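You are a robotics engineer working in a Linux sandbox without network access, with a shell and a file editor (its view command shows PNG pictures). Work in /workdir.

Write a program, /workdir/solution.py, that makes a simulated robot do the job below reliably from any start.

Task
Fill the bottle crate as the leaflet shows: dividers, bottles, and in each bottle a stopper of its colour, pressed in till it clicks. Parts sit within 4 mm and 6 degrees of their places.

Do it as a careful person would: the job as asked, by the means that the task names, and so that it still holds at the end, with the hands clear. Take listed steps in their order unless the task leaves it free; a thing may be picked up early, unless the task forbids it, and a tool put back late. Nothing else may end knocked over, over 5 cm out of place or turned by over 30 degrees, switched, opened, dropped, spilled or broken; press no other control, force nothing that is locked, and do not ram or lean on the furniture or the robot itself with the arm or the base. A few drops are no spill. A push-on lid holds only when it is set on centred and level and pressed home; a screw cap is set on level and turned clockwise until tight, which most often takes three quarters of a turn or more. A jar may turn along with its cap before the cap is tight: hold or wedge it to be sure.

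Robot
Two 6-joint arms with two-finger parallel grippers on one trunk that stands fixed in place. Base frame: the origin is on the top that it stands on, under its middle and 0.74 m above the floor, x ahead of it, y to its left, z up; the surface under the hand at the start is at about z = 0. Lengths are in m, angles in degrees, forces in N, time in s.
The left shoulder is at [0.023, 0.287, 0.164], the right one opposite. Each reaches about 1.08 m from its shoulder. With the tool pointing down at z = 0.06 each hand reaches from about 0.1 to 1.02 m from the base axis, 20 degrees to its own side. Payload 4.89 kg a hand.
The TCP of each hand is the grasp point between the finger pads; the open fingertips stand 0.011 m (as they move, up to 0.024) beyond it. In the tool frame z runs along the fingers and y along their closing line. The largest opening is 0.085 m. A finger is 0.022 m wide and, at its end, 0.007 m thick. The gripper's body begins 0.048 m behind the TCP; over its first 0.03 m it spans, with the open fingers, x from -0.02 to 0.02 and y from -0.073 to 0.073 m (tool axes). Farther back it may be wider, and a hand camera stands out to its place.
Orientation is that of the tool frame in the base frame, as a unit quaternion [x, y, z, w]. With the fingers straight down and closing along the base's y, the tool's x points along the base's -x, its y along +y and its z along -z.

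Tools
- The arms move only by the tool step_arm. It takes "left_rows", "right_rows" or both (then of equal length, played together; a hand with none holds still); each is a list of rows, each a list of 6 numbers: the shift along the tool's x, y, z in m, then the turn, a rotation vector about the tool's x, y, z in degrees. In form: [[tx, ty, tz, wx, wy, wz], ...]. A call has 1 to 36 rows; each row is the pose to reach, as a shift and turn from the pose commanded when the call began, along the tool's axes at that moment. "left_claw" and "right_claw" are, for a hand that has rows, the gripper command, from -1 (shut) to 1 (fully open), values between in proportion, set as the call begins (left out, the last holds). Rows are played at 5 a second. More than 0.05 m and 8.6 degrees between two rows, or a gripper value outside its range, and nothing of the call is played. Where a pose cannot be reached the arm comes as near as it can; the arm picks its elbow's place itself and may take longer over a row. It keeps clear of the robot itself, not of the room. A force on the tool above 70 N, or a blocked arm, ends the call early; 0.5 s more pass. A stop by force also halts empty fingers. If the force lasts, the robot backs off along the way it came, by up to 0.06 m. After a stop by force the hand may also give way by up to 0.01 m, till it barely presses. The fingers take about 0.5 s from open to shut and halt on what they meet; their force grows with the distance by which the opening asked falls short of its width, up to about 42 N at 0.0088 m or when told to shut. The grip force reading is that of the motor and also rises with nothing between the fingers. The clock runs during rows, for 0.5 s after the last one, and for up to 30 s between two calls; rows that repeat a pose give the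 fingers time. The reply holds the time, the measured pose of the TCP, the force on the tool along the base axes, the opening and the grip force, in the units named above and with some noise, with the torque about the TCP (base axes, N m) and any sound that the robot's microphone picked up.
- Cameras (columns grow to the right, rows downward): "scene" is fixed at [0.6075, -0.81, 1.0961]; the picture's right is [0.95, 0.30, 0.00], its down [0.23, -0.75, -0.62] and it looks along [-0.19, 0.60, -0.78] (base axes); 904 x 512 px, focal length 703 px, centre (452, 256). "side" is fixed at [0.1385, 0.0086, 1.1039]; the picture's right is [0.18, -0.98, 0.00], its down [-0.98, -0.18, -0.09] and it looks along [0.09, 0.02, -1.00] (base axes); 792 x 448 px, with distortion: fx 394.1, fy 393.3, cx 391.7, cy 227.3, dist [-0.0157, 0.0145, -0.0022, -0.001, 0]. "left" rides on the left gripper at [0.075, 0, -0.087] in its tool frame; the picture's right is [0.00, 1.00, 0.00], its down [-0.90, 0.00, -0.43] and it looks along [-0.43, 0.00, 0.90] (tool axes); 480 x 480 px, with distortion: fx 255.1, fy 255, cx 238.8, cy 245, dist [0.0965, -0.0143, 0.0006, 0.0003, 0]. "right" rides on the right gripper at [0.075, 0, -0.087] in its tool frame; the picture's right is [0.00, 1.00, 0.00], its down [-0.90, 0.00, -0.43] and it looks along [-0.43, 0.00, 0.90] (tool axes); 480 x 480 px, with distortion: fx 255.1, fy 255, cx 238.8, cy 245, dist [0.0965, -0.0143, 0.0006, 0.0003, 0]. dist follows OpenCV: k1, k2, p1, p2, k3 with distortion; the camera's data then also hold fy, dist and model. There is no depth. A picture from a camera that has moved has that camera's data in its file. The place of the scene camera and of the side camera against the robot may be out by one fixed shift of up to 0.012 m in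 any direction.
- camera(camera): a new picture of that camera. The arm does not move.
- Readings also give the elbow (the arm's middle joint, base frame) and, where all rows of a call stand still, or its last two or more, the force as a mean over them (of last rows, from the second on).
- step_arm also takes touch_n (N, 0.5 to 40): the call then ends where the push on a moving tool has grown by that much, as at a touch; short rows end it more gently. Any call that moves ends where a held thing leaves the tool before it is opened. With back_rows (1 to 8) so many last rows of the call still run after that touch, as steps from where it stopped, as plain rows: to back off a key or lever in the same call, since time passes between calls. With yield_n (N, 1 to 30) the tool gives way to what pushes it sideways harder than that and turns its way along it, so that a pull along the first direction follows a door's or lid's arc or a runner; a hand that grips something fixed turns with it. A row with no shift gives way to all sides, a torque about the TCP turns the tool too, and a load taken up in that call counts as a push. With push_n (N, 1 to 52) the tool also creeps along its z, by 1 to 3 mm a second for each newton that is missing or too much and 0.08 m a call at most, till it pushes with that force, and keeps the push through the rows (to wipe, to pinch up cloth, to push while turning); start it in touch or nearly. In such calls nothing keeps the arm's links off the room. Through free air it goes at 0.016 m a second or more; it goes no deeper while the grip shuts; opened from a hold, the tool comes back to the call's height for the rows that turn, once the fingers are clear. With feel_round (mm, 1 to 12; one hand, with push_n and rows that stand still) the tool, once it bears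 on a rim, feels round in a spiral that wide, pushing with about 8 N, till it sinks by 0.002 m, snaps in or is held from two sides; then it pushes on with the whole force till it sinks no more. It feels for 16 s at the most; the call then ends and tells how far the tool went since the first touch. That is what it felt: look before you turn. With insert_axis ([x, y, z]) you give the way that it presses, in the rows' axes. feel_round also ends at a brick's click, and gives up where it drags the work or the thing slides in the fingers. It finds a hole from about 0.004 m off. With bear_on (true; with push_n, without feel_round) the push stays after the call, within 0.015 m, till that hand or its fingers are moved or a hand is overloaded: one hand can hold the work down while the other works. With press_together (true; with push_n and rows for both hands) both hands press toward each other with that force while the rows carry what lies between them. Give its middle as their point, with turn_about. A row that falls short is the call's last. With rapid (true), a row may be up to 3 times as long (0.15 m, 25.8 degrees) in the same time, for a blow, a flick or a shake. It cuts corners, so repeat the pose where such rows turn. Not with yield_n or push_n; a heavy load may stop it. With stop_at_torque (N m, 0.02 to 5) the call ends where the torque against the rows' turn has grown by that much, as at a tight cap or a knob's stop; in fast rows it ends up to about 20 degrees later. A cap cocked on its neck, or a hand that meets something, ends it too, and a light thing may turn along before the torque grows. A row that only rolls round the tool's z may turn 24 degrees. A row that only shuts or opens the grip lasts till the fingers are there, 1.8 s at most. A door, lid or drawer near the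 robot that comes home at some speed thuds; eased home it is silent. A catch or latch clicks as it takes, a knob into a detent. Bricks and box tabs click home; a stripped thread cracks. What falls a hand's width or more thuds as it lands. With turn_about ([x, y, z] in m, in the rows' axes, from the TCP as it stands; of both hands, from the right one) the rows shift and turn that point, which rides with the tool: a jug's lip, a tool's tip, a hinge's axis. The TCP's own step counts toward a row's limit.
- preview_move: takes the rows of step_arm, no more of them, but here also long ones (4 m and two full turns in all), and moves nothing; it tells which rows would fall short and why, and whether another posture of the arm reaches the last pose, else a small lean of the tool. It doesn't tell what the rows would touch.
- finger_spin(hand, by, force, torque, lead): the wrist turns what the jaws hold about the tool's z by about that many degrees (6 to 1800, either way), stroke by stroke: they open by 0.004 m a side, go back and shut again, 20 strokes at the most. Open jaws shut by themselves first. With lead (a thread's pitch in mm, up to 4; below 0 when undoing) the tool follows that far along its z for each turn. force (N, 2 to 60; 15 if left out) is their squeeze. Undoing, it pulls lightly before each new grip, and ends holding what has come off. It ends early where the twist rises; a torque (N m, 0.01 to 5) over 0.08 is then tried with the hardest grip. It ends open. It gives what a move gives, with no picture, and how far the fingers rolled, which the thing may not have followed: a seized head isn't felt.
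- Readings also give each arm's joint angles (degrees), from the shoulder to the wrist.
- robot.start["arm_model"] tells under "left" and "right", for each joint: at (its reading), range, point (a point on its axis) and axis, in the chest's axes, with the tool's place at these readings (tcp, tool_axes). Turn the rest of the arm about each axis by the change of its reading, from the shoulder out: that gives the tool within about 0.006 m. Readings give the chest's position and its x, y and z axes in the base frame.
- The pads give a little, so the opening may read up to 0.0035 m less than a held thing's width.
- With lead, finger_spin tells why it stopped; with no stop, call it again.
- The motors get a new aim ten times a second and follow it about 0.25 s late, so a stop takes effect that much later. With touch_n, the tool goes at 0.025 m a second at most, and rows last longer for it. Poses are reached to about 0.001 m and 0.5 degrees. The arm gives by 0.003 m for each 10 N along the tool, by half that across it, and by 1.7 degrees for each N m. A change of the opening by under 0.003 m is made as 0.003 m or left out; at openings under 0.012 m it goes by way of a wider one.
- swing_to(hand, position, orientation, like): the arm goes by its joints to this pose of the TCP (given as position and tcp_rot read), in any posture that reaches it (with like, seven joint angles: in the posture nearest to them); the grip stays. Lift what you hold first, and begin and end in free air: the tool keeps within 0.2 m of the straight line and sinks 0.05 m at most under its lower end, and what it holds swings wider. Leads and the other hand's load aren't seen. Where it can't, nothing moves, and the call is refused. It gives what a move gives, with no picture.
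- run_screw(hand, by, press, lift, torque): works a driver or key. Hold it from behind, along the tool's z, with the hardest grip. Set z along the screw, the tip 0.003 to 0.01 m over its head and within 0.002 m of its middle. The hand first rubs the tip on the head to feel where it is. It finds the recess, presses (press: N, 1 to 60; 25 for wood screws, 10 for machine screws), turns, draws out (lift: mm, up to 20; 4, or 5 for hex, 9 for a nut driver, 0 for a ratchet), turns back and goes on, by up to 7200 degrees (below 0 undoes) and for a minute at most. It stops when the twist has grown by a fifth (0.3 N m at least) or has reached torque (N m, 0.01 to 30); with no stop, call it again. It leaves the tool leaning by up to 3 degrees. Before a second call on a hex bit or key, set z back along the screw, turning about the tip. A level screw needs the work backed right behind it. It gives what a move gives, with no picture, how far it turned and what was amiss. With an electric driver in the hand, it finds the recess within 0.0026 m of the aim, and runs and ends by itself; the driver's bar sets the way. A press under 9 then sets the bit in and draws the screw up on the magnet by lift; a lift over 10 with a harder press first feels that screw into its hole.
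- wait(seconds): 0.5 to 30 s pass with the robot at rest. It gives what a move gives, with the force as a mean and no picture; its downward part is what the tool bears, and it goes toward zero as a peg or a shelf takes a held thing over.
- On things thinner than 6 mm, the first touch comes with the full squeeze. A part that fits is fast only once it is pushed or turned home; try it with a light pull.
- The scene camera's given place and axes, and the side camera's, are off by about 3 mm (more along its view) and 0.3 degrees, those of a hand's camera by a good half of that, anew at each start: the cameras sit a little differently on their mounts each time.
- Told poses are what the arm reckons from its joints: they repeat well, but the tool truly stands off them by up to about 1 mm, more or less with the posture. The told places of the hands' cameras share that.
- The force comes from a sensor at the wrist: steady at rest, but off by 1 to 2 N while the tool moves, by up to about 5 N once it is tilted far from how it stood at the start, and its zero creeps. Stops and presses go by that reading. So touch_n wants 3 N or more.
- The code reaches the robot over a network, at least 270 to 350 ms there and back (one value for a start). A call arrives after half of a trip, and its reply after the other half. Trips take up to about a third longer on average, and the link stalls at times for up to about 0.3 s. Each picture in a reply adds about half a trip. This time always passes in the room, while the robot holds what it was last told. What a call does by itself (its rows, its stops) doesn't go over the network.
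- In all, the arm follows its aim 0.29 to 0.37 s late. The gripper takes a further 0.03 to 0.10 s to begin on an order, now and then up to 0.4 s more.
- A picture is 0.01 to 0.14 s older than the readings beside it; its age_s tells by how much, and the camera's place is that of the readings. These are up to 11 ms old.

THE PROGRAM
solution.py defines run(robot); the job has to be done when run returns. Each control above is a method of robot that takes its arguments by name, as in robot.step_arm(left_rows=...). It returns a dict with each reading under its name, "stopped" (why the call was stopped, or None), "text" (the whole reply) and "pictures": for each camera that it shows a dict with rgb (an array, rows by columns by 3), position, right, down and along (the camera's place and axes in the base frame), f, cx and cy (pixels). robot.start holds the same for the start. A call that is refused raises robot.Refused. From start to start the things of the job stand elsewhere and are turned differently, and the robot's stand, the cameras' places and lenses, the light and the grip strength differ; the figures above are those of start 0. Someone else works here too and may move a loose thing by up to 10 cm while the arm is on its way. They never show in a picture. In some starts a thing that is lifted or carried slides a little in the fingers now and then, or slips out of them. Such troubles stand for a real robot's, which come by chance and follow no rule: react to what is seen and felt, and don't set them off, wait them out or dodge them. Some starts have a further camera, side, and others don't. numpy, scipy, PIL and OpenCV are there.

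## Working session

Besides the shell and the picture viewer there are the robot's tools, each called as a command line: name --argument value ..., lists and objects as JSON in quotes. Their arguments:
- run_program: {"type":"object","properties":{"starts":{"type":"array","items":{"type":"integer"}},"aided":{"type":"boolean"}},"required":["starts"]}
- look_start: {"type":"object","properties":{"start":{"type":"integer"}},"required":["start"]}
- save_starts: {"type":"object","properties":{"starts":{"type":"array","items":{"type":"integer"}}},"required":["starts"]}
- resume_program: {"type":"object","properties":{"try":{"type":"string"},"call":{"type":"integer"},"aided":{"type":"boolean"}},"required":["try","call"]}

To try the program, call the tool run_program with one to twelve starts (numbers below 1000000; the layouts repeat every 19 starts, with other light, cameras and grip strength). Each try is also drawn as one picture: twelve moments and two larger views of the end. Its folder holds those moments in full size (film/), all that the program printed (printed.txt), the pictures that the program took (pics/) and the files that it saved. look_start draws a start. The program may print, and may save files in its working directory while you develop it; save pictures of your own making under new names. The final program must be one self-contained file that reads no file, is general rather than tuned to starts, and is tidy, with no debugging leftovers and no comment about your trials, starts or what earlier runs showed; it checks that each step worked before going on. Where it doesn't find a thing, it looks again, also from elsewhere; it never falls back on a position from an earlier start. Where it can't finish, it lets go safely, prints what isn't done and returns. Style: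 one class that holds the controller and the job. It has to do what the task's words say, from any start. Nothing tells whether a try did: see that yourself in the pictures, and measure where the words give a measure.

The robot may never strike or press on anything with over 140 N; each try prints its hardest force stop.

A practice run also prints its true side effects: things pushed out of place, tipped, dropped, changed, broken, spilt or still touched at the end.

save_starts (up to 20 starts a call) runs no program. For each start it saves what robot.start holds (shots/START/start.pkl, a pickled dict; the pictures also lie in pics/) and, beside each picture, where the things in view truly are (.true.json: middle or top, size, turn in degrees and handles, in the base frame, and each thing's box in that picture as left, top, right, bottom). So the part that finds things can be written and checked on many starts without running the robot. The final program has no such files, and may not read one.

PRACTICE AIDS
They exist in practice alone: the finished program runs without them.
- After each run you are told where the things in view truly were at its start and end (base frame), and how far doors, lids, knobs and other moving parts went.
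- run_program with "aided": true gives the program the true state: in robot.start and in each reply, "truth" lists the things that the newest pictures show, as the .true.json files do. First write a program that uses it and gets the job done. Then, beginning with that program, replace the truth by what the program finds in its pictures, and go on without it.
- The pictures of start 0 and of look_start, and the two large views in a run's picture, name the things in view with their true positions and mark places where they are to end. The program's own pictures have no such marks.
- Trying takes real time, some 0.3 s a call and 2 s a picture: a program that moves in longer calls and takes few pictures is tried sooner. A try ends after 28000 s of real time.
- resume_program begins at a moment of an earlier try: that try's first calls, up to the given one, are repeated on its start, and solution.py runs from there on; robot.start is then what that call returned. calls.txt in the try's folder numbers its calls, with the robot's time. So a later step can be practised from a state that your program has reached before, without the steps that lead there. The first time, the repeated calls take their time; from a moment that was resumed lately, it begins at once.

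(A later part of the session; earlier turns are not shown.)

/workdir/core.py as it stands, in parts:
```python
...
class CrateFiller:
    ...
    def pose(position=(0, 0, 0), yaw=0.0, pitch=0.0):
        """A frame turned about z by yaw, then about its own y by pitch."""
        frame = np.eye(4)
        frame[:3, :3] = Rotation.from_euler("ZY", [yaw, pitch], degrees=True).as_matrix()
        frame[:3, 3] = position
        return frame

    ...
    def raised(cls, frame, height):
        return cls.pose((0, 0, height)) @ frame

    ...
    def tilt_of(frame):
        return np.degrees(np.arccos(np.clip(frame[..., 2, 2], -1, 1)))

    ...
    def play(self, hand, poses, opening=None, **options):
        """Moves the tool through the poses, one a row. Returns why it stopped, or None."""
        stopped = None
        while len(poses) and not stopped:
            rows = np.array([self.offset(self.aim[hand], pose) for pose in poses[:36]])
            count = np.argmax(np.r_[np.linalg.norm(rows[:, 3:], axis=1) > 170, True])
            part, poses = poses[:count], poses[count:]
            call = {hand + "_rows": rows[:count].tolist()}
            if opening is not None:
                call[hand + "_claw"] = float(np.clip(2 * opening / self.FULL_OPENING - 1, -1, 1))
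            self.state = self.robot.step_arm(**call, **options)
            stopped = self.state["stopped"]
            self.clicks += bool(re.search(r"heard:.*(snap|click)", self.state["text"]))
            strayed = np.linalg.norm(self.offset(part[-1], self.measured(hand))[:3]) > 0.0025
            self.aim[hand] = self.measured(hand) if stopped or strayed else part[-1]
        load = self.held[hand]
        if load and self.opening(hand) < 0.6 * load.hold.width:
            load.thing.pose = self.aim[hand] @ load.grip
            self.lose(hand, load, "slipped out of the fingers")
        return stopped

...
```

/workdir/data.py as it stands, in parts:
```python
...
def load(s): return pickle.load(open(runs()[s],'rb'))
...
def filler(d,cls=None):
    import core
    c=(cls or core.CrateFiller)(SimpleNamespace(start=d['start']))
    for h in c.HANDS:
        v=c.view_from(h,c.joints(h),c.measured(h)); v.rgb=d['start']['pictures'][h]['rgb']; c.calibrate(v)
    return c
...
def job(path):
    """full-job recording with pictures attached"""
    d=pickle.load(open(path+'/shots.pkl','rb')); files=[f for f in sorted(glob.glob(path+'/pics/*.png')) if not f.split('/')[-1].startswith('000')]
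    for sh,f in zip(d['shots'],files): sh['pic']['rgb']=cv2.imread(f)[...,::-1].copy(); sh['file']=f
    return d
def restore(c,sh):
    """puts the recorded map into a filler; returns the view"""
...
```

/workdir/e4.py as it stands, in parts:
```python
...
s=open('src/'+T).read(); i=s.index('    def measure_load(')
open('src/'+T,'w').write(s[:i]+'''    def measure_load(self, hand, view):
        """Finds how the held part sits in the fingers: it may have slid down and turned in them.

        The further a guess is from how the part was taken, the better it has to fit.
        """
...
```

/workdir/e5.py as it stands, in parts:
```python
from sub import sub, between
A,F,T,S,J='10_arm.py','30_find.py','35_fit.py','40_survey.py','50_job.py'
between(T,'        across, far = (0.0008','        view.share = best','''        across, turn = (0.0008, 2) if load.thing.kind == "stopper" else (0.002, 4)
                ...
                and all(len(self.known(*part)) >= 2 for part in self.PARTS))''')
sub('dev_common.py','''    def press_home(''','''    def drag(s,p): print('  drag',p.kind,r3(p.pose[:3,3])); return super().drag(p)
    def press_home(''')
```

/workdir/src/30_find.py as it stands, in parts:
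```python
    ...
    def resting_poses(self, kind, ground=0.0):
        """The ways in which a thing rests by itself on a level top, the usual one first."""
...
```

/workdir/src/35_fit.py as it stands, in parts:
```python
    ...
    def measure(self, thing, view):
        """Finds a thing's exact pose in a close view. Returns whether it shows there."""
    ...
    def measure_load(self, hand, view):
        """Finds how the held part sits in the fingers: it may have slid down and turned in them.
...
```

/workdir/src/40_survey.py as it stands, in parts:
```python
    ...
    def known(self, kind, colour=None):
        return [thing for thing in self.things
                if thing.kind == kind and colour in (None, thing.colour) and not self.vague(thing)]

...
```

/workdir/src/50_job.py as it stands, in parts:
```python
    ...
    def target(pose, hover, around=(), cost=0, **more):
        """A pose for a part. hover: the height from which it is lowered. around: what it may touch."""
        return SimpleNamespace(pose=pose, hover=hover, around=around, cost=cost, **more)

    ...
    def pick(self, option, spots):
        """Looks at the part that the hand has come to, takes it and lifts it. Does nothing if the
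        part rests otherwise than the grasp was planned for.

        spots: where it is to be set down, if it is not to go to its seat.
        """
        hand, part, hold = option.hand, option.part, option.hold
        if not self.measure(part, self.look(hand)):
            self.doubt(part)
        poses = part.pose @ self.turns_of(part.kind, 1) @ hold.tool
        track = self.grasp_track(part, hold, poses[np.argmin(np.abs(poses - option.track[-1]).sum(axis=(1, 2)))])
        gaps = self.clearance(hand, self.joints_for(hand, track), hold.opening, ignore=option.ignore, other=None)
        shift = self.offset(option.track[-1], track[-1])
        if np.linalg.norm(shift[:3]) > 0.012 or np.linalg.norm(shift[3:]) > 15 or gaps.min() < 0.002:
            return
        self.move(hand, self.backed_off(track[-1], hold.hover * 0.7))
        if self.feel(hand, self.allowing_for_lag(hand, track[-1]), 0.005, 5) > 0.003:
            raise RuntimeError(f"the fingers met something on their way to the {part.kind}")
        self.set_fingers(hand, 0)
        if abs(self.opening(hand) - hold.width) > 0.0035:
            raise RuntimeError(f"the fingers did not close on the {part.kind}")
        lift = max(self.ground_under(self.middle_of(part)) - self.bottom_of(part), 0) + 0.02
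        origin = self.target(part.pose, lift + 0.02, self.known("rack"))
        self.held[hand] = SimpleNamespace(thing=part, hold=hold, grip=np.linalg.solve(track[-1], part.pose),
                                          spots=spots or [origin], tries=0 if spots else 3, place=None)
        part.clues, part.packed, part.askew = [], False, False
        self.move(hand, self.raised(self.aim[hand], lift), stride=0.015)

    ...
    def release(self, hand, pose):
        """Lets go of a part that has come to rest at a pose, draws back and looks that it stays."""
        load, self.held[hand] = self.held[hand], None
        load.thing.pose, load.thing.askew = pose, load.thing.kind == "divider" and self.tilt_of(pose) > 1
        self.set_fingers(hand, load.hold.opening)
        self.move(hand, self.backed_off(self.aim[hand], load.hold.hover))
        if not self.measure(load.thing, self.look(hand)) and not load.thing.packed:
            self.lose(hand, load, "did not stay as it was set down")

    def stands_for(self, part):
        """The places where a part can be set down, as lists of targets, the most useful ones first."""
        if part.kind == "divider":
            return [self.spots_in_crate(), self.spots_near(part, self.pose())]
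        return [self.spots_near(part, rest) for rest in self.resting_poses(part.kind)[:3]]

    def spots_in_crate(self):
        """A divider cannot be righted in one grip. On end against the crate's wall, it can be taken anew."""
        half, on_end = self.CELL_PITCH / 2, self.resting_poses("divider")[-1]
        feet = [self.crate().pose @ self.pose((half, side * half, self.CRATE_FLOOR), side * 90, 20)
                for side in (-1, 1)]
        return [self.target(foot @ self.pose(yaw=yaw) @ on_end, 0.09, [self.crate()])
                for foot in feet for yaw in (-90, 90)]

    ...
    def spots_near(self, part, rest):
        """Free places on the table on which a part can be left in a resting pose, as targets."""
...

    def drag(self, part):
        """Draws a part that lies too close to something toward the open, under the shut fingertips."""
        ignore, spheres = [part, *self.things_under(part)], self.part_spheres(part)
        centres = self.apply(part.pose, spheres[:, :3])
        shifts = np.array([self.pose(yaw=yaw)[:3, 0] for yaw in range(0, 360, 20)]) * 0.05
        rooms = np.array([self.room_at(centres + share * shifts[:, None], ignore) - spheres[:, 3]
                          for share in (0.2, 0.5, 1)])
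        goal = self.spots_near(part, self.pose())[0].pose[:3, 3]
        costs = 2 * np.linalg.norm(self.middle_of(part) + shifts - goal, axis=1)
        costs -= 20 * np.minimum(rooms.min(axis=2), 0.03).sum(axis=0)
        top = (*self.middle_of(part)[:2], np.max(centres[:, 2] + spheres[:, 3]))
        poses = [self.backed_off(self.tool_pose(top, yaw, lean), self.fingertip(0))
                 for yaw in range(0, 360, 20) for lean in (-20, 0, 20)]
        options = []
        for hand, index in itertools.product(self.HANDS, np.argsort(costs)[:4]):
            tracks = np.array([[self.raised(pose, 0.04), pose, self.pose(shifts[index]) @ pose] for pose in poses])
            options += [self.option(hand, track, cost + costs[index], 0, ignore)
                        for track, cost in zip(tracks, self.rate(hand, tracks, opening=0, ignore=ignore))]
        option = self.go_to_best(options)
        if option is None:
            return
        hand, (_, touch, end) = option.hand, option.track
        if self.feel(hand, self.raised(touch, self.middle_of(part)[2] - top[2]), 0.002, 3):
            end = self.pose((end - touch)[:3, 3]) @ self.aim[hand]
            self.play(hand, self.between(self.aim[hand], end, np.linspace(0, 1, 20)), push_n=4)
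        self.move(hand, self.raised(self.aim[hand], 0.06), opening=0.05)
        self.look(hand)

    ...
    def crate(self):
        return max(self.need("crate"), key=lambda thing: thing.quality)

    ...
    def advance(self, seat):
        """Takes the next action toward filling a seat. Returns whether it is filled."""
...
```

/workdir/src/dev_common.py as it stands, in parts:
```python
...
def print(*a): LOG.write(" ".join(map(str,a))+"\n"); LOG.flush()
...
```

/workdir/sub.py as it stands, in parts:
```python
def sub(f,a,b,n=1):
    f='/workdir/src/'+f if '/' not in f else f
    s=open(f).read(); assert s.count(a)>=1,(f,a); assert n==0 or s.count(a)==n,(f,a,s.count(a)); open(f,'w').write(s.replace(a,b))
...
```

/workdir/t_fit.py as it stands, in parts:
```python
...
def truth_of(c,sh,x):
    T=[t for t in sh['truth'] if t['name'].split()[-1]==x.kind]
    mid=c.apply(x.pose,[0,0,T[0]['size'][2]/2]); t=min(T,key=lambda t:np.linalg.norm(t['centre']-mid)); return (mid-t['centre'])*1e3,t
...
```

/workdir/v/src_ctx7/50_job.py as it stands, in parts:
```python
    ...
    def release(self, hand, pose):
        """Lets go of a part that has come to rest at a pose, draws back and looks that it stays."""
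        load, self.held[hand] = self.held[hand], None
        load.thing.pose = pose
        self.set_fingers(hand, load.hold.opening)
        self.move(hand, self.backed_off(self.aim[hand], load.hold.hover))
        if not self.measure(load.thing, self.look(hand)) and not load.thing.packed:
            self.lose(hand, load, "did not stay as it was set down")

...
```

```bash
cd /workdir; for s in 11 12 13 14 15 16; do echo "== $s"; ./story runs/017_start$s "" 900 | sed -e 's/divider/div/g'; done; grep -h "measure_load divider" runs/017_start*/log.txt | cut -c24- | sed -e 's/, /,/g' | head -40; grep -h GHOST runs/017_start*/log.txt | cut -c7-60 | head
```

```text
== 11
div None:  Pld0 Pld0 ins DROP[0.455,-0.063,0.104] !div slipped. Pld0 ins => True
div None:  Plb0 put DROP[0.491,0.137,0.036] !bottle slipped. Pld15 put Prd49 ins => True
END t 314.4 cpu 54
== 12
div None:  Prd0 ins DROP[0.506,-0.253,0.046] !div slipped. Prd0 ins !div stopped 62 mm above. ins => True
CRASH Traceback (most recent call last):
== 13
div None:  Prd0 ins DROP[0.566,-0.183,0.046] !div slipped. Pld0 ins !div slipped. Pld1 ins => True
div None:  Pld9 ins DROP[0.581,-0.239,0.047] !div slipped. Prd2 ins => True
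END t 387.1 cpu 90
== 14
div None:  Pld7 ins DROP[0.467,-0.176,0.114] !div slipped. Prd7 ins => True
div None:  Prd1 ins DROP[0.437,-0.147,0.1] !div slipped. Plb0 put Prd18 put Prd50 ins !div stopped 62 mm above. ins !div stopped 62 mm above. ins !div stopped 62 mm above. put !div did not stay as it was set down. Pld4 Pld57 !fingers met something. Prd6 put Pld48 !div does not show. Prd6 Prd5 put Pld49 !div does not show. Pld3 put Prd50 !div does not show. Pld3 put Pld50 ins !div slipped. Prd18 put Prd48 ins !div stopped 62 mm above. ins !div stopped 62 mm above. ins !div stopped 62 mm above. => False
Not done: div.
END t 1220.0 cpu 183
== 15
div None:  Pld0 ins DROP[0.595,-0.219,0.046] !div slipped. Prd3 ins => True
div None:  Prd0 ins DROP[0.474,-0.194,0.106] !div slipped. DRAG !no div can be reached. DRAG !no div can be reached. Pld15 put Pld51 !div does not show. Prd7 put Pld50 ins => True
END t 500.2 cpu 85
== 16
div None:  Prd0 ins DROP[0.463,-0.131,0.102] !div slipped. Pld0 !div does not show. Pld0 ins => True
div None:  Pld1 ins DROP[0.37,-0.048,0.103] !div slipped. Prd24 ins => True
END t 349.4 cpu 79
[0.87,0.87,0.84,0.79] change [1.5,-0.0,0.0,-0.1,-0.2,-0.0] err [1.4,0.6,-1.0] tilt 0.2/0 dyaw -0.2
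[0.87,0.86,0.88,0.61] change [-1.6,-0.4,-0.1,0.2,-0.2,-0.2] err [0.8,1.0,0.8] tilt 90.3/90 dyaw -88.4
[0.9,0.9,0.63,0.61] change [-2.5,-0.1,1.5,-0.1,0.1,0.0] err [0.3,-0.0,1.6] tilt 0.3/0 dyaw 0.1
[0.9,0.89,0.87,0.81] change [-0.1,-0.2,0.3,-0.3,-0.1,0.0] err [-2.0,-0.8,0.0] tilt 0.4/0 dyaw 0.0
[0.88,0.88,0.87,0.79] change [-0.1,-0.0,0.1,-0.0,0.0,-0.0] err [-1.7,-0.6,0.3] tilt 0.4/0 dyaw -0.4
[0.87,0.87,0.87,0.67] change [-1.6,0.1,0.0,0.5,-0.1,0.3] err [0.9,-0.2,0.7] tilt 90.3/90 dyaw 89.9
[0.82,0.82,0.81,0.75] change [-0.2,0.0,0.2,-0.0,0.3,-0.0] err [1.2,-0.2,-0.1] tilt 0.5/0 dyaw 0.3
[0.91,0.91,0.92,0.82] change [0.8,-0.1,0.1,-0.1,-0.2,0.0] err [0.6,0.2,0.9] tilt 0.3/0 dyaw 0.0
[0.78,0.8,0.81,0.8] change [-0.6,0.0,-0.7,0.0,0.1,-0.1] err [0.1,-0.2,0.4] tilt 0.2/0 dyaw -0.4
[0.85,0.86,0.86,0.61] change [-3.3,0.7,0.1,0.1,-0.3,-1.1] err [-0.0,-1.3,-0.7] tilt 90.0/90 dyaw 89.8
[0.65,0.74,0.61,0.52] change [2.6,-0.1,-0.6,-0.1,-3.2,0.0] err [-1.1,2.2,1.0] tilt 2.9/2 dyaw 0.1
[0.76,0.74,0.76,0.56] change [0.3,-0.0,0.5,-0.1,0.2,0.0] err [0.4,1.8,1.9] tilt 0.5/1 dyaw 0.1
[0.72,0.73,0.74,0.54] change [0.0,-0.0,0.7,-0.0,0.2,-0.0] err [0.1,1.3,2.3] tilt 0.4/1 dyaw 0.4
[0.91,0.92,0.84,0.71] change [-0.1,0.0,-0.3,0.1,0.2,-0.0] err [0.9,1.8,0.5] tilt 89.6/89 dyaw -85.5
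[0.77,0.83,0.83,0.74] change [2.4,1.8,-1.0,-0.1,0.2,1.5] err [-1.7,2.2,-4.2] tilt 90.1/92 dyaw 84.6
[0.88,0.88,0.77,0.77] change [0.3,-0.8,-0.5,0.5,0.4,-0.8] err [-0.8,1.0,-2.4] tilt 90.3/90 dyaw 89.0
[0.64,0.88,0.89,0.75] change [2.6,2.2,0.6,0.1,0.2,-2.5] err [-0.8,2.2,-1.5] tilt 89.8/90 dyaw -89.5
[0.89,0.9,0.89,0.63] change [-0.7,-1.5,-0.2,-0.3,0.5,-1.5] err [-1.3,1.2,-2.3] tilt 90.2/91 dyaw 88.8
[0.87,0.86,0.87,0.73] change [-0.5,0.3,-0.7,0.0,-0.4,-0.4] err [-1.4,1.2,-1.9] tilt 90.3/91 dyaw 88.3
[0.69,0.67,0.53,0.52] change [-2.9,-0.2,2.9,-0.0,0.7,-0.0] err [7.7,1.7,9.4] tilt 0.9/0 dyaw -0.4
[0.64,0.69,0.64,0.53] change [1.6,0.0,-2.0,0.0,-3.2,-0.0] err [7.8,2.2,5.4] tilt 2.9/1 dyaw 0.0
[0.65,0.67,0.62,0.52] change [-0.9,0.1,-1.6,0.2,-0.4,-0.0] err [6.1,1.9,5.6] tilt 0.9/1 dyaw -0.0
[0.77,0.78,0.72,0.65] change [0.5,-0.1,-0.9,-0.2,0.3,0.0] err [1.4,-2.6,7.9] tilt 89.8/87 dyaw 80.9
[0.85,0.85,0.8,0.76] change [0.5,-0.1,-0.0,0.1,0.0,-0.3] err [1.8,0.6,-0.5] tilt 0.2/0 dyaw -0.7
[0.85,0.85,0.82,0.81] change [1.3,-1.9,-0.1,-0.3,0.3,0.1] err [-0.4,-0.5,-1.2] tilt 90.5/91 dyaw 87.1
[0.82,0.43,0.79,0.67] change [0.7,-1.5,0.5,-0.1,-0.1,-1.7] err [2.1,-0.2,-6.0] tilt 89.7/90 dyaw 89.9
[0.81,0.81,0.6,0.56] change [1.7,-0.1,0.5,-0.2,0.1,-0.0] err [-2.7,1.9,0.8] tilt 0.3/1 dyaw 0.2
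[0.85,0.85,0.83,0.73] change [0.7,0.1,0.0,0.3,0.3,0.0] err [-1.7,-1.3,0.4] tilt 0.6/0 dyaw -0.3
[0.84,0.83,0.81,0.73] change [0.5,0.1,0.2,0.1,0.0,-0.1] err [-2.4,0.2,-1.6] tilt 0.2/0 dyaw -0.0
new  rack#147 [0.562, -0.216]  notruth GHOST
new  divider#395 [0.541, -0.019] askew notruth GHOST
new  crate#9 [0.359, -0.012]  notruth GHOST
new  divider#268 [0.519, -0.254] askew notruth GHOST
new  divider#691 [0.437, -0.341] askew notruth GHOST
new cream stopper#858 [0.672, 0.498]  notruth GHOST
new  crate#17 [0.359, -0.01]  notruth GHOST
new  block#9 [0.37, -0.021]  notruth GHOST
new  crate#53 [0.359, -0.061]  notruth GHOST
new  divider#476 [0.447, -0.171] askew notruth GHOST
```

```bash
cd /workdir && grep -A40 CRASH runs/017_start12/log.txt | grep -v "\^\^\|~~" | tail -12 | cut -c1-150; cat t_rel.py; python3 t_rel.py 017 2>&1 | head -30
```

```text
  File "solution.py", line 1524, in pick
    if not self.measure(part, self.look(hand)):
  File "solution.py", line 1338, in look
    self.study(view)
  File "solution.py", line 1948, in study
    before=list(s.things); super().study(view)
  File "solution.py", line 1042, in study
    if thing not in self.loads() and not thing.packed and not self.recheck(view, thing)]
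  File "solution.py", line 1025, in recheck
    groups += self.guesses(thing, best[0][1].view, tuple(np.int32(pixel)))
  File "solution.py", line 885, in guesses
    for index, rest in enumerate(rests + rests * thing.askew):
import re,sys,glob,numpy as np,collections
R=collections.defaultdict(list)
for f in sorted(sum((glob.glob(f'runs/{r}_start*/log.txt') for r in sys.argv[1:]),[])):
    L=open(f).read().split('\n')
    for i,l in enumerate(L):
        if l.startswith('  measure_load') and L[i-1].startswith('  measure ') and 'err' in l and 'err' in L[i-1]:
            g=lambda s:np.array(eval(re.search(r'err (\[.*?\])',s).group(1)))
            h=[x for x in L[:i] if 'picture' in x][-1].split()[-1][0]
            lean=re.search(r'lean (\d+)',[x for x in L[:i] if x.startswith('  pick')][-1]).group(1)
            R[l.split()[1]].append((f[5:-8],h,lean,g(L[i-1]),g(l)))
for k,v in R.items():
    d=np.array([b-a for *_,a,b in v]); n=np.linalg.norm(d[:,:2],axis=1)
    print(k,len(v),'rel xy pct',np.round(np.percentile(n,[50,80,95,100]),1),'load z',np.round(np.percentile([b[2] for *_,b in v],[0,50,100]),1),'target z',np.round(np.percentile([a[2] for *_,a,b in v],[0,50,100]),1))
    for x,m in zip(v,n):
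        if m>2.2: print('   ',x[:3],x[3].tolist(),x[4].tolist())
divider 17 rel xy pct [1.3 1.9 9.1 9.2] load z [-1.6  0.8  9.4] target z [0. 0. 0.]
    ('017_start14', 'r', '48') [-1.4, 1.6, 0.0] [7.7, 1.7, 9.4]
    ('017_start14', 'r', '48') [-1.4, 1.8, 0.0] [7.8, 2.2, 5.4]
    ('017_start14', 'r', '48') [-1.1, 0.9, 0.0] [6.1, 1.9, 5.6]
```

```bash
cd /workdir && awk '/^STEP/{c++} c==2' runs/017_start14/log.txt | grep -v "^    #.* [lr] n\|picture\|PREVIEW" | sed -e 's/^ *//' -e 's/, /,/g' -e 's/divider/div/g' | awk '/^askew/{a=$0;next} {if(a)print a; a=""; print}' | cut -c1-140 | head -90
```

```text
STEP div None [0.031,0.0] cpu 58
pick right div [0.457,-0.172] lean 1 cost 0.61
askew  div#476 [0.458,-0.172] 4 err [0.6,0.4,0.1] tilt 2.5/0 dyaw 1.0
measure div#476 True share 0.88 moved [-1.0,2.8,0.2] err [-0.6,1.7,0.4] tilt 0.3/0 dyaw 0.3
insert
DROP div [0.437,-0.147,0.1]
Trying again: the div slipped out of the fingers.
new  div#644 [0.462,-0.113] askew err [-0.2,3.2,12.6] tilt 103.7/105 dyaw -62.1 
askew  div#644 [0.463,-0.115] 3 err [1.2,1.2,1.6] tilt 102.8/105 dyaw -62.8
pick left bottle [0.477,-0.016] lean 0 cost 1.02
askew  div#644 [0.463,-0.114] 4 err [1.0,1.4,2.6] tilt 104.4/105 dyaw -59.1
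measure bottle#4 True share 0.79 moved [-0.1,-0.5,0.0] err [1.1,1.4,-0.0] tilt 0.0/0
put_down
askew  div#644 [0.463,-0.114] 4 err [1.0,1.4,2.6] tilt 104.4/105 dyaw -59.1
measure_load bottle [0.76,0.76,0.76,0.53] change [-2.1,2.1,-2.2,0.3,0.4,0.0] err [0.5,1.8,1.6] tilt 0.0/0
askew  div#644 [0.463,-0.114] 4 err [1.0,1.4,2.6] tilt 104.4/105 dyaw -59.1
measure bottle#4 True share 0.79 moved [0.4,3.0,0.0] err [0.4,2.0,-0.0] tilt 0.0/0
pick right div [0.463,-0.114] lean 18 cost 2.20
askew  div#644 [0.463,-0.114] 4 err [0.3,1.9,2.0] tilt 104.5/105 dyaw -59.5
measure div#644 True share 0.90 moved [-1.0,-0.8,-1.9] err [-0.4,0.8,-0.4] tilt 105.5/105 dyaw -57.5
put_down
measure_load div [0.85,0.86,0.86,0.61] change [-3.3,0.7,0.1,0.1,-0.3,-1.1] err [-0.0,-1.3,-0.7] tilt 90.0/90 dyaw 89.8
askew  div#644 [0.412,-0.059] 0 err [-1.7,-0.5,-0.3] tilt 90.0/91 dyaw -87.0
measure div#644 True share 0.88 moved [3.0,-1.3,-1.4] err [2.4,-1.7,-2.3] tilt 91.1/91 dyaw -84.6
pick right div [0.415,-0.061] lean 50 cost 3.83
askew  div#644 [0.415,-0.061] 0 err [2.4,-1.7,-2.3] tilt 91.1/91 dyaw -84.6
measure div#644 True share 0.87 moved [-3.2,0.6,0.5] err [-2.0,-1.1,-0.6] tilt 89.0/91 dyaw -87.6
insert
measure crate#53 True share 0.91 moved [-2.0,2.1,0.0] err [-1.4,1.6,0.0] tilt 0.0/0 dyaw 0.2
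measure_load div [0.65,0.74,0.61,0.52] change [2.6,-0.1,-0.6,-0.1,-3.2,0.0] err [-1.1,2.2,1.0] tilt 2.9/2 dyaw 0.1
Trying again: the div stopped 62 mm above its seat.
insert
measure crate#53 True share 0.88 moved [5.0,-0.1,0.0] err [-1.4,1.5,0.0] tilt 0.0/0 dyaw -0.4
measure_load div [0.76,0.74,0.76,0.56] change [0.3,-0.0,0.5,-0.1,0.2,0.0] err [0.4,1.8,1.9] tilt 0.5/1 dyaw 0.1
Trying again: the div stopped 62 mm above its seat.
insert
measure crate#53 True share 0.88 moved [3.6,-0.4,0.0] err [-1.8,1.1,0.0] tilt 0.0/0 dyaw -0.4
measure_load div [0.72,0.73,0.74,0.54] change [0.0,-0.0,0.7,-0.0,0.2,-0.0] err [0.1,1.3,2.3] tilt 0.4/1 dyaw 0.4
Trying again: the div stopped 62 mm above its seat.
put_down
measure_load div [0.91,0.92,0.84,0.71] change [-0.1,0.0,-0.3,0.1,0.2,-0.0] err [0.9,1.8,0.5] tilt 89.6/89 dyaw -85.5
askew  div#644 [0.422,-0.119] 0 err [2.3,-2.5,8.7] tilt 90.0/90 dyaw 89.6
measure div#644 False share 0.47 moved [0.0,0.0,0.0] err [2.3,-2.5,8.7] tilt 90.0/90 dyaw 89.6
Trying again: the div did not stay as it was set down.
askew  div#644 [0.368,-0.09] 0 notruth
new  div#912 [0.398,-0.078] askew err [8.7,-3.3,12.3] tilt 74.6/90 dyaw -38.7 
measure div#644 False share 0.45 moved [0.0,0.0,0.0] notruth
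askew  div#912 [0.415,-0.05] 3 err [-2.5,2.6,2.7] tilt 90.3/90 dyaw 88.0
pick left div [0.415,-0.05] lean 4 cost 1.11
askew  div#912 [0.419,-0.117] 4 err [-0.9,0.4,0.9] tilt 90.0/90 dyaw 89.9
measure div#912 True share 0.92 moved [2.0,-0.4,-2.0] err [0.6,-0.0,-0.7] tilt 89.4/90 dyaw -88.6
pick left div [0.421,-0.117] lean 57 cost 4.57
askew  div#912 [0.421,-0.117] 4 err [0.6,-0.0,-0.7] tilt 89.4/90 dyaw -88.6
measure div#912 True share 0.93 moved [-2.5,1.4,-2.3] err [-1.3,1.4,-2.7] tilt 88.7/90 dyaw -89.2
Trying again: the fingers met something on their way to the div.
pick right div [0.418,-0.116] lean 6 cost 1.43
askew  div#912 [0.418,-0.116] 4 err [1.7,1.4,-2.7] tilt 88.7/90 dyaw -89.2
measure div#912 True share 0.83 moved [-2.3,1.8,-0.7] err [-0.6,3.2,-3.3] tilt 88.4/90 dyaw -89.0
put_down
measure_load div [0.77,0.83,0.83,0.74] change [2.4,1.8,-1.0,-0.1,0.2,1.5] err [-1.7,2.2,-4.2] tilt 90.1/92 dyaw 84.6
askew  div#912 [0.422,-0.119] 0 err [5.3,2.5,8.7] tilt 90.0/90 dyaw 89.6
measure div#912 True share 0.59 moved [5.1,-0.1,-0.4] err [10.1,2.4,9.2] tilt 88.3/90 dyaw -89.2
pick left div [0.427,-0.12] lean 48 cost 4.57
askew  div#912 [0.427,-0.12] 0 err [10.1,2.4,9.2] tilt 88.3/90 dyaw -89.2
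measure div#912 False share 0.47 moved [0.0,0.0,0.0] err [10.1,2.4,9.2] tilt 88.3/90 dyaw -89.2
Trying again: the div does not show where it should be.
askew  div#912 [0.427,-0.12] 0 err [10.1,2.4,9.2] tilt 88.3/90 dyaw -89.2
new  div#1103 [0.441,-0.083] askew err [-5.6,2.7,-4.4] tilt 84.6/90 dyaw 0.4 
askew  div#1103 [0.411,-0.057] 3 err [-2.2,0.8,2.9] tilt 90.0/90 dyaw -89.3
pick right div [0.411,-0.057] lean 6 cost 1.21
askew  div#1103 [0.415,-0.122] 4 err [-1.7,0.0,1.3] tilt 89.0/90 dyaw -88.4
measure div#1103 True share 0.91 moved [1.6,0.1,-2.2] err [-0.0,0.1,-0.9] tilt 89.0/90 dyaw -88.5
pick right div [0.417,-0.122] lean 5 cost 1.09
askew  div#1103 [0.417,-0.122] 4 err [-0.0,0.1,-0.9] tilt 89.0/90 dyaw -88.5
measure div#1103 True share 0.89 moved [-1.6,1.8,-0.4] err [-1.8,1.9,-1.6] tilt 89.4/90 dyaw -88.6
put_down
measure_load div [0.88,0.88,0.77,0.77] change [0.3,-0.8,-0.5,0.5,0.4,-0.8] err [-0.8,1.0,-2.4] tilt 90.3/90 dyaw 89.0
askew  div#1103 [0.422,-0.119] 0 err [5.3,-0.5,8.7] tilt 90.0/90 dyaw 89.6
measure div#1103 True share 0.52 moved [4.9,2.1,0.6] err [10.0,1.6,10.0] tilt 88.7/90 dyaw -89.4
pick left div [0.427,-0.117] lean 49 cost 5.71
askew  div#1103 [0.427,-0.117] 0 err [10.0,1.6,10.0] tilt 88.7/90 dyaw -89.4
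measure div#1103 False share 0.46 moved [0.0,0.0,0.0] err [10.0,1.6,10.0] tilt 88.7/90 dyaw -89.4
Trying again: the div does not show where it should be.
askew  div#1103 [0.427,-0.117] 0 err [10.0,1.6,10.0] tilt 88.7/90 dyaw -89.4
new  div#1418 [0.409,-0.048] askew err [-10.0,7.5,35.2] tilt 79.3/90 dyaw -77.4 
askew  div#1418 [0.413,-0.118] 3 err [-2.9,0.8,4.3] tilt 90.3/90 dyaw 88.0
pick left div [0.413,-0.118] lean 3 cost 1.26
askew  div#1418 [0.413,-0.118] 3 err [-2.9,0.8,4.3] tilt 90.3/90 dyaw 88.0
measure div#1418 True share 0.89 moved [1.0,0.5,-6.7] err [-3.2,1.2,-2.3] tilt 90.1/90 dyaw -89.5
put_down
```

```bash
cd /workdir && cat > e6.py <<'E'
from sub import sub, between
A,F,T,S,J='10_arm.py','30_find.py','35_fit.py','40_survey.py','50_job.py'
sub(J,'''        load.thing.pose, load.thing.askew = pose, load.thing.kind == "divider" and self.tilt_of(pose) > 1
''','''        load.thing.pose = pose
        load.thing.askew = bool(load.thing.kind == "divider" and self.tilt_of(pose) > 30)
''')
sub(J,'[self.spots_in_crate(), self.spots_near(part, self.pose())]','[self.spots_near(part, self.pose()), self.spots_in_crate()]')
sub(J,'''        half, on_end = self.CELL_PITCH / 2, self.resting_poses("divider")[-1]
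        feet = [self.crate().pose @ self.pose((half, side * half, self.CRATE_FLOOR), side * 90, 20)
                for side in (-1, 1)]
''','''        on_end = self.resting_poses("divider")[-1]
        feet = [self.crate().pose @ self.pose((self.CELL_PITCH / 2, side * 0.042, self.CRATE_FLOOR), side * 90, 9)
                for side in (-1, 1)]
''')
sub(J,'''        origin = self.target(part.pose, lift + 0.02, self.known("rack"))
''','''        back = [self.target(part.pose, lift + 0.02, self.known("rack"))] * bool(self.tilt_of(part.pose) < 2)
''')
sub(J,'spots=spots or [origin]','spots=spots or back')
sub('dev_common.py','''    def drag(''','''    def advance(s,seat):
        try: return super().advance(seat)
        except (RuntimeError,s.robot.Refused): raise
        except Exception: print('CRASH',traceback.format_exc()); raise
    def drag(''')
E
python3 e6.py; ./mk real; cat > t_slide.py <<'E'
from data import *; from t_fit import truth_of; import sys
np.set_printoptions(suppress=True,linewidth=200,precision=1)
for r in sys.argv[1:]:
    d=job(r); c=filler(d); last=None
    for k,sh in enumerate(d['shots']):
        if sh['caller'][-2]=='insert' and sh['tag'].startswith('divider') and last=='pick':
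            out=[]
            for dz,turn in ((0,0),(.003,4),(.003,-4),(.001,2),(.001,-2),(.01,6)):
                v=restore(c,sh); L=c.held[v.hand]; K=c.known('crate')[0]; c.measure(K,v); ek,_=truth_of(c,sh,K) if any('crate' in t['name'] for t in sh['truth']) else (np.zeros(3),0)
                piv=c.pose((0,0,.012)); L.grip=np.linalg.inv(v.tool)@c.raised(v.tool@piv@c.pose(pitch=turn)@np.linalg.inv(piv)@L.grip,dz)
                c.measure_load(v.hand,v); e,t=truth_of(c,sh,L.thing); out.append(f"{(e-ek)[0]:.1f}/{e[2]:.0f}/{c.tilt_of(L.thing.pose):.1f}")
            print(r[5:],k,'lean %.0f'%(180-c.tilt_of(v.tool)),t['tilt'],*out)
        last=sh['caller'][-2]
E
export OMP_NUM_THREADS=1; (python3 t_slide.py runs/017_start1[123] > v/a.txt & python3 t_slide.py runs/017_start1[456] runs/016_start[137] > v/b.txt; wait); cat v/a.txt v/b.txt
cat > t_share.py <<'E'
import re,glob,numpy as np,collections,sys
R=collections.defaultdict(list)
for f in sum((glob.glob(f'runs/{r}_start*/log.txt') for r in sys.argv[1:]),[]):
    for l in open(f):
        m=re.match(r'  measure (\w+)#\d+ (\w+) share (\S+) .*?(err (\[.*?\])|notruth)',l)
        if m and m.group(2)=='True': R[m.group(1),'notruth' if not m.group(5) else 'good' if np.linalg.norm(eval(m.group(5)))<5 else 'bad'].append(float(m.group(3)))
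for k,v in sorted(R.items()): print(k,len(v),np.sort(v)[:12].tolist(),np.median(v))
E
python3 t_share.py 014 015 016 017
```

```text
017_start11 13 lean 0 0 0.9/-1/0.2 0.3/1/0.6 0.3/1/0.6 0.6/0/0.4 0.7/-0/0.4 -0.9/6/1.1
017_start11 23 lean 45 0 0.0/2/0.3 -2.4/2/1.9 -1.1/5/3.8 -1.7/2/1.8 -0.7/3/2.0 -4.8/4/3.0
017_start12 14 lean 0 0 -0.2/-0/0.4 0.3/2/0.3 0.3/2/0.3 0.1/1/0.3 0.3/2/0.6 0.9/4/0.4
017_start13 29 lean 0 0 0.6/-0/0.5 -0.2/3/0.8 -0.2/3/0.7 0.0/2/0.6 0.6/2/1.2 -1.1/6/1.2
017_start13 37 lean 0 0 0.1/1/0.2 -0.2/2/0.0 -0.3/2/0.0 -0.0/1/0.1 0.2/3/0.7 -0.9/5/0.2
017_start14 27 lean 7 0 0.6/0/0.2 1.6/3/3.6 2.4/5/3.9 0.8/-1/0.3 0.8/-1/0.3 0.1/5/0.2
017_start14 40 lean 45 2 -0.1/1/2.7 2.0/2/3.6 0.3/1/2.9 -0.4/1/1.8 0.2/1/2.8 0.7/1/3.0
017_start14 102 lean 45 0 8.8/9/0.9 9.9/6/4.2 9.0/10/2.0 9.4/5/2.4 8.2/10/2.4 11.2/7/4.7
017_start15 13 lean 0 0 1.2/-1/0.2 1.8/1/3.8 0.7/1/0.2 1.1/-0/0.2 1.0/2/1.2 -0.4/5/0.7
017_start15 47 lean 45 1 -1.9/1/0.3 1.5/0/4.1 0.2/1/1.4 0.5/2/1.6 -0.4/1/1.3 4.9/1/6.8
017_start16 14 lean 0 0 -0.1/0/0.6 0.4/2/0.9 0.4/2/0.9 0.1/1/0.8 0.4/2/1.3 -0.0/1/0.4
017_start16 36 lean 0 0 -0.5/-2/0.3 0.1/1/0.2 0.2/1/0.2 -0.1/-0/0.2 0.0/1/0.3 1.1/5/0.3
016_start1 10 lean 15 0 0.3/-0/0.2 0.4/0/0.4 0.8/5/6.1 0.7/-0/0.1 -1.1/2/1.9 -2.6/8/6.2
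016_start1 13 lean 15 0 0.4/0/0.2 0.3/4/0.1 -0.4/4/3.6 0.3/3/0.1 -1.4/1/1.6 0.2/7/0.2
016_start3 9 lean 15 0 -0.2/0/0.2 -0.4/3/0.4 -1.6/5/4.1 -0.2/2/0.3 -0.6/2/1.4 -2.6/8/5.9
016_start3 12 lean 15 0 0.1/-1/0.2 -0.1/2/0.1 -1.7/4/3.8 0.1/-1/0.2 -0.2/1/1.0 -0.2/5/0.2
016_start7 9 lean 15 0 0.5/-0/0.2 0.4/0/0.5 -0.0/4/4.2 0.5/-0/1.1 -1.1/2/2.1 0.4/4/0.7
016_start7 12 lean 15 0 0.5/-0/0.4 0.5/1/0.4 1.9/2/8.2 0.6/-3/0.6 0.7/-0/5.5 0.5/4/0.6
('bottle', 'good') 315 [0.61, 0.63, 0.63, 0.64, 0.65, 0.66, 0.68, 0.69, 0.69, 0.7, 0.7, 0.7] 0.78
('crate', 'good') 164 [0.55, 0.67, 0.71, 0.72, 0.74, 0.76, 0.77, 0.79, 0.79, 0.79, 0.83, 0.83] 0.93
('divider', 'bad') 9 [0.48, 0.5, 0.51, 0.51, 0.52, 0.52, 0.57, 0.59, 0.77] 0.52
('divider', 'good') 140 [0.73, 0.76, 0.77, 0.82, 0.82, 0.83, 0.83, 0.83, 0.83, 0.84, 0.85, 0.85] 0.93
('divider', 'notruth') 2 [0.94, 0.95] 0.945
('stopper', 'bad') 6 [0.54, 0.62, 0.74, 0.8, 0.91, 0.92] 0.77
('stopper', 'good') 226 [0.49, 0.53, 0.54, 0.55, 0.56, 0.57, 0.61, 0.61, 0.62, 0.62, 0.63, 0.64] 0.79
('stopper', 'notruth') 1 [0.81] 0.81
```

```bash
cd /workdir && grep -B9 -A9 -m1 "stopped 62" runs/017_start12/log.txt | cut -c1-175 | sed -e 's/, /,/g' -e 's/stopped: //' -e 's/^ *//'; echo; grep -B9 -m1 "stopped 62" runs/017_start14/log.txt | cut -c1-175 | sed -e 's/, /,/g' -e 's/stopped: //' -e 's/^ *//'
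```

```text
askew  divider#268 [0.502,-0.255] 4 err [2.3,-0.6,-0.1] tilt 3.0/0 dyaw -0.1
measure crate#9 True share 0.86 moved [-0.0,0.0,0.0] err [-1.8,-0.5,0.0] tilt 0.0/0 dyaw -0.5
measure_load divider [0.9,0.89,0.87,0.81] change [-0.1,-0.2,0.3,-0.3,-0.1,0.0] err [-2.0,-0.8,0.0] tilt 0.4/0 dyaw 0.0
#59 t112.4 r n3 {} [0.3878,0.0203,0.1471] e [0.1,0.1,0.3,0.2,0.0,-0.2] F [-0.1,0.8,0.7] T [-0.1,-0.03,0.02] w 0.0061 head pan,tilt: [-5.3,60.5]
#60 t116.5 r n36 {'touch_n': 4} [0.3878,0.0203,0.1349] e [4.0,0.2,-9.4,0.2,-5.8,-0.2] F [1.0,0.5,0.4] T [-0.04,0.1,0.02] w 0.0061 head pan,tilt: [-5.3,60.5] |
#61 t117.6 r n1 {} [0.3876,0.0192,0.1443] e [0.1,-0.0,1.1,-0.4,0.2,-0.1] F [-0.3,0.4,-0.6] T [-0.07,-0.08,0.0] w 0.0061 head pan,tilt: [-5.3,60.5]
#62 t120.8 r n35 {'touch_n': 4} [0.3876,0.0196,0.1372] e [3.8,-0.3,-12.5,-0.2,-5.6,-0.3] F [0.3,0.8,0.5] T [-0.07,-0.02,0.05] w 0.0061 head pan,tilt: [-5.3,60
#63 t121.9 r n1 {} [0.3876,0.0215,0.1455] e [-0.1,0.3,-0.1,-0.0,-0.3,0.4] F [0.2,0.5,-0.3] T [-0.07,0.01,0.03] w 0.0061 head pan,tilt: [-5.3,60.5]
#64 t128.1 r n35 {'touch_n': 4} [0.3853,0.0214,0.1323] e [1.5,0.5,-7.6,-0.3,-1.7,0.6] F [0.5,0.8,1.4] T [-0.11,0.02,0.03] w 0.0061 head pan,tilt: [-5.3,60.5] 
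Trying again: the divider stopped 62 mm above its seat.
#65 t129.6 r n3 {} [0.3854,0.0214,0.1656] e [0.1,-0.0,0.4,0.1,0.2,-0.0] F [0.3,1.0,-0.5] T [-0.16,0.03,0.01] w 0.0061 head pan,tilt: [-5.3,60.5]
insert
#67 t131.8 r n4 {} [0.3716,0.0357,0.165] e [0.3,-0.2,0.7,0.3,0.1,-0.2] F [0.6,0.1,0.5] T [0.0,0.06,0.02] w 0.0061 head pan,tilt: [-5.3,60.5]
#68 picture 15 right
askew  divider#268 [0.502,-0.255] 4 err [2.3,-0.6,-0.1] tilt 3.0/0 dyaw -0.1
measure crate#9 True share 0.85 moved [0.3,-0.4,0.0] err [-1.6,-0.9,0.0] tilt 0.0/0 dyaw -0.7
measure_load divider [0.88,0.88,0.87,0.79] change [-0.1,-0.0,0.1,-0.0,0.0,-0.0] err [-1.7,-0.6,0.3] tilt 0.4/0 dyaw -0.4
#69 t134.6 r n3 {} [0.3883,0.0196,0.1467] e [0.3,0.3,0.5,0.3,0.3,-0.3] F [0.4,0.6,1.3] T [-0.1,0.02,0.02] w 0.0061 head pan,tilt: [-5.3,60.5]
#70 t142.8 r n36 {'touch_n': 4} [0.3846,0.0207,0.1259] e [0.5,-0.4,0.3,0.0,0.2,-0.2] F [-0.1,0.7,0.1] T [-0.1,-0.05,0.01] w 0.0061 head pan,tilt: [-5.3,60.5]

#207 picture 40 right
measure crate#53 True share 0.91 moved [-2.0,2.1,0.0] err [-1.4,1.6,0.0] tilt 0.0/0 dyaw 0.2
measure_load divider [0.65,0.74,0.61,0.52] change [2.6,-0.1,-0.6,-0.1,-3.2,0.0] err [-1.1,2.2,1.0] tilt 2.9/2 dyaw 0.1
#208 t434.6 r n4 {} [0.4093,-0.0894,0.1456] e [-0.1,0.1,0.9,-0.2,-0.1,-0.3] F [2.5,1.5,1.7] T [-0.11,-0.02,0.16] w 0.0061 
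#209 t441.4 r n36 {'touch_n': 4} [0.408,-0.0896,0.1336] e [-4.1,0.5,-4.7,-0.3,-1.2,-0.2] F [2.2,1.6,3.7] T [-0.2,0.32,0.23] w 0.0061 stopped in row 30 (right) T
#210 t442.7 r n1 {} [0.4107,-0.0906,0.1428] e [0.8,0.2,0.9,0.2,0.4,0.0] F [2.9,1.2,1.6] T [-0.08,0.03,0.13] w 0.0061 
#211 t448.9 r n36 {'touch_n': 4} [0.4108,-0.0907,0.1314] e [-1.8,0.3,-6.5,0.5,-2.2,-0.2] F [1.7,1.8,3.5] T [-0.14,0.37,0.18] w 0.0061 stopped in row 27 (right) 
#212 t450.0 r n1 {} [0.4102,-0.0869,0.1429] e [0.5,-0.9,1.2,-0.1,1.5,0.3] F [2.5,1.5,1.3] T [-0.11,0.03,0.14] w 0.0061 
#213 t455.9 r n35 {'touch_n': 4} [0.4101,-0.0876,0.133] e [-3.4,-0.2,-7.1,0.0,-1.4,0.1] F [1.8,1.3,3.8] T [-0.14,0.2,0.18] w 0.0061 stopped in row 25 (right) TO
Trying again: the divider stopped 62 mm above its seat.
```

```bash
cd /workdir && ls && wc -l src/*.py && cat mk
```

```text
__pycache__
anaprobe.py
base.py
cam.py
core.py
data.py
e1.py
e2.py
e3.py
e4.py
e5.py
e6.py
fake.py
fk
gen.py
lay.py
layouts
log.txt
mk
mont.py
pics
runs
seg
shots
solution.py
solution_fk.py
src
start0
story
sub.py
t_abs.py
t_askew.py
t_cls.py
t_col.py
t_dbg.py
t_feat.py
t_feat2.py
t_find.py
t_fit.py
t_ghost.py
t_leaf.py
t_load.py
t_mask.py
t_one.py
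t_pad.py
t_pad2.py
t_path.py
t_plot.py
t_prof.py
t_rect.py
t_rel.py
t_s3.py
t_sh.py
t_share.py
t_side.py
t_slide.py
t_st.py
t_tip.py
t_tr.py
t_wall.py
v
   152 src/00_head.py
   465 src/10_arm.py
    97 src/20_view.py
    37 src/25_colour.py
   309 src/30_find.py
   197 src/35_fit.py
   158 src/40_survey.py
   469 src/50_job.py
     4 src/90_run.py
    57 src/dev_collect.py
    53 src/dev_common.py
    42 src/dev_div_only.py
    18 src/dev_drop_tail.py
    17 src/dev_dropdiv_tail.py
    15 src/dev_housing_only.py
    23 src/dev_probe.py
    32 src/dev_real_only.py
    87 src/dev_truth.py
    39 src/dev_truth_only.py
  2271 total
#!/bin/bash
# usage: ./mk [devtail [extra]]
cd /workdir
cat src/[0-8]*.py > core.py
if [ -n "$2" ]; then cat core.py src/dev_common.py src/dev_$1_only.py src/dev_$2_tail.py > solution.py
elif [ -n "$1" ]; then cat core.py src/dev_common.py src/dev_$1_only.py > solution.py; else cat core.py src/90_run.py > solution.py; fi
python3 -m py_compile solution.py
```

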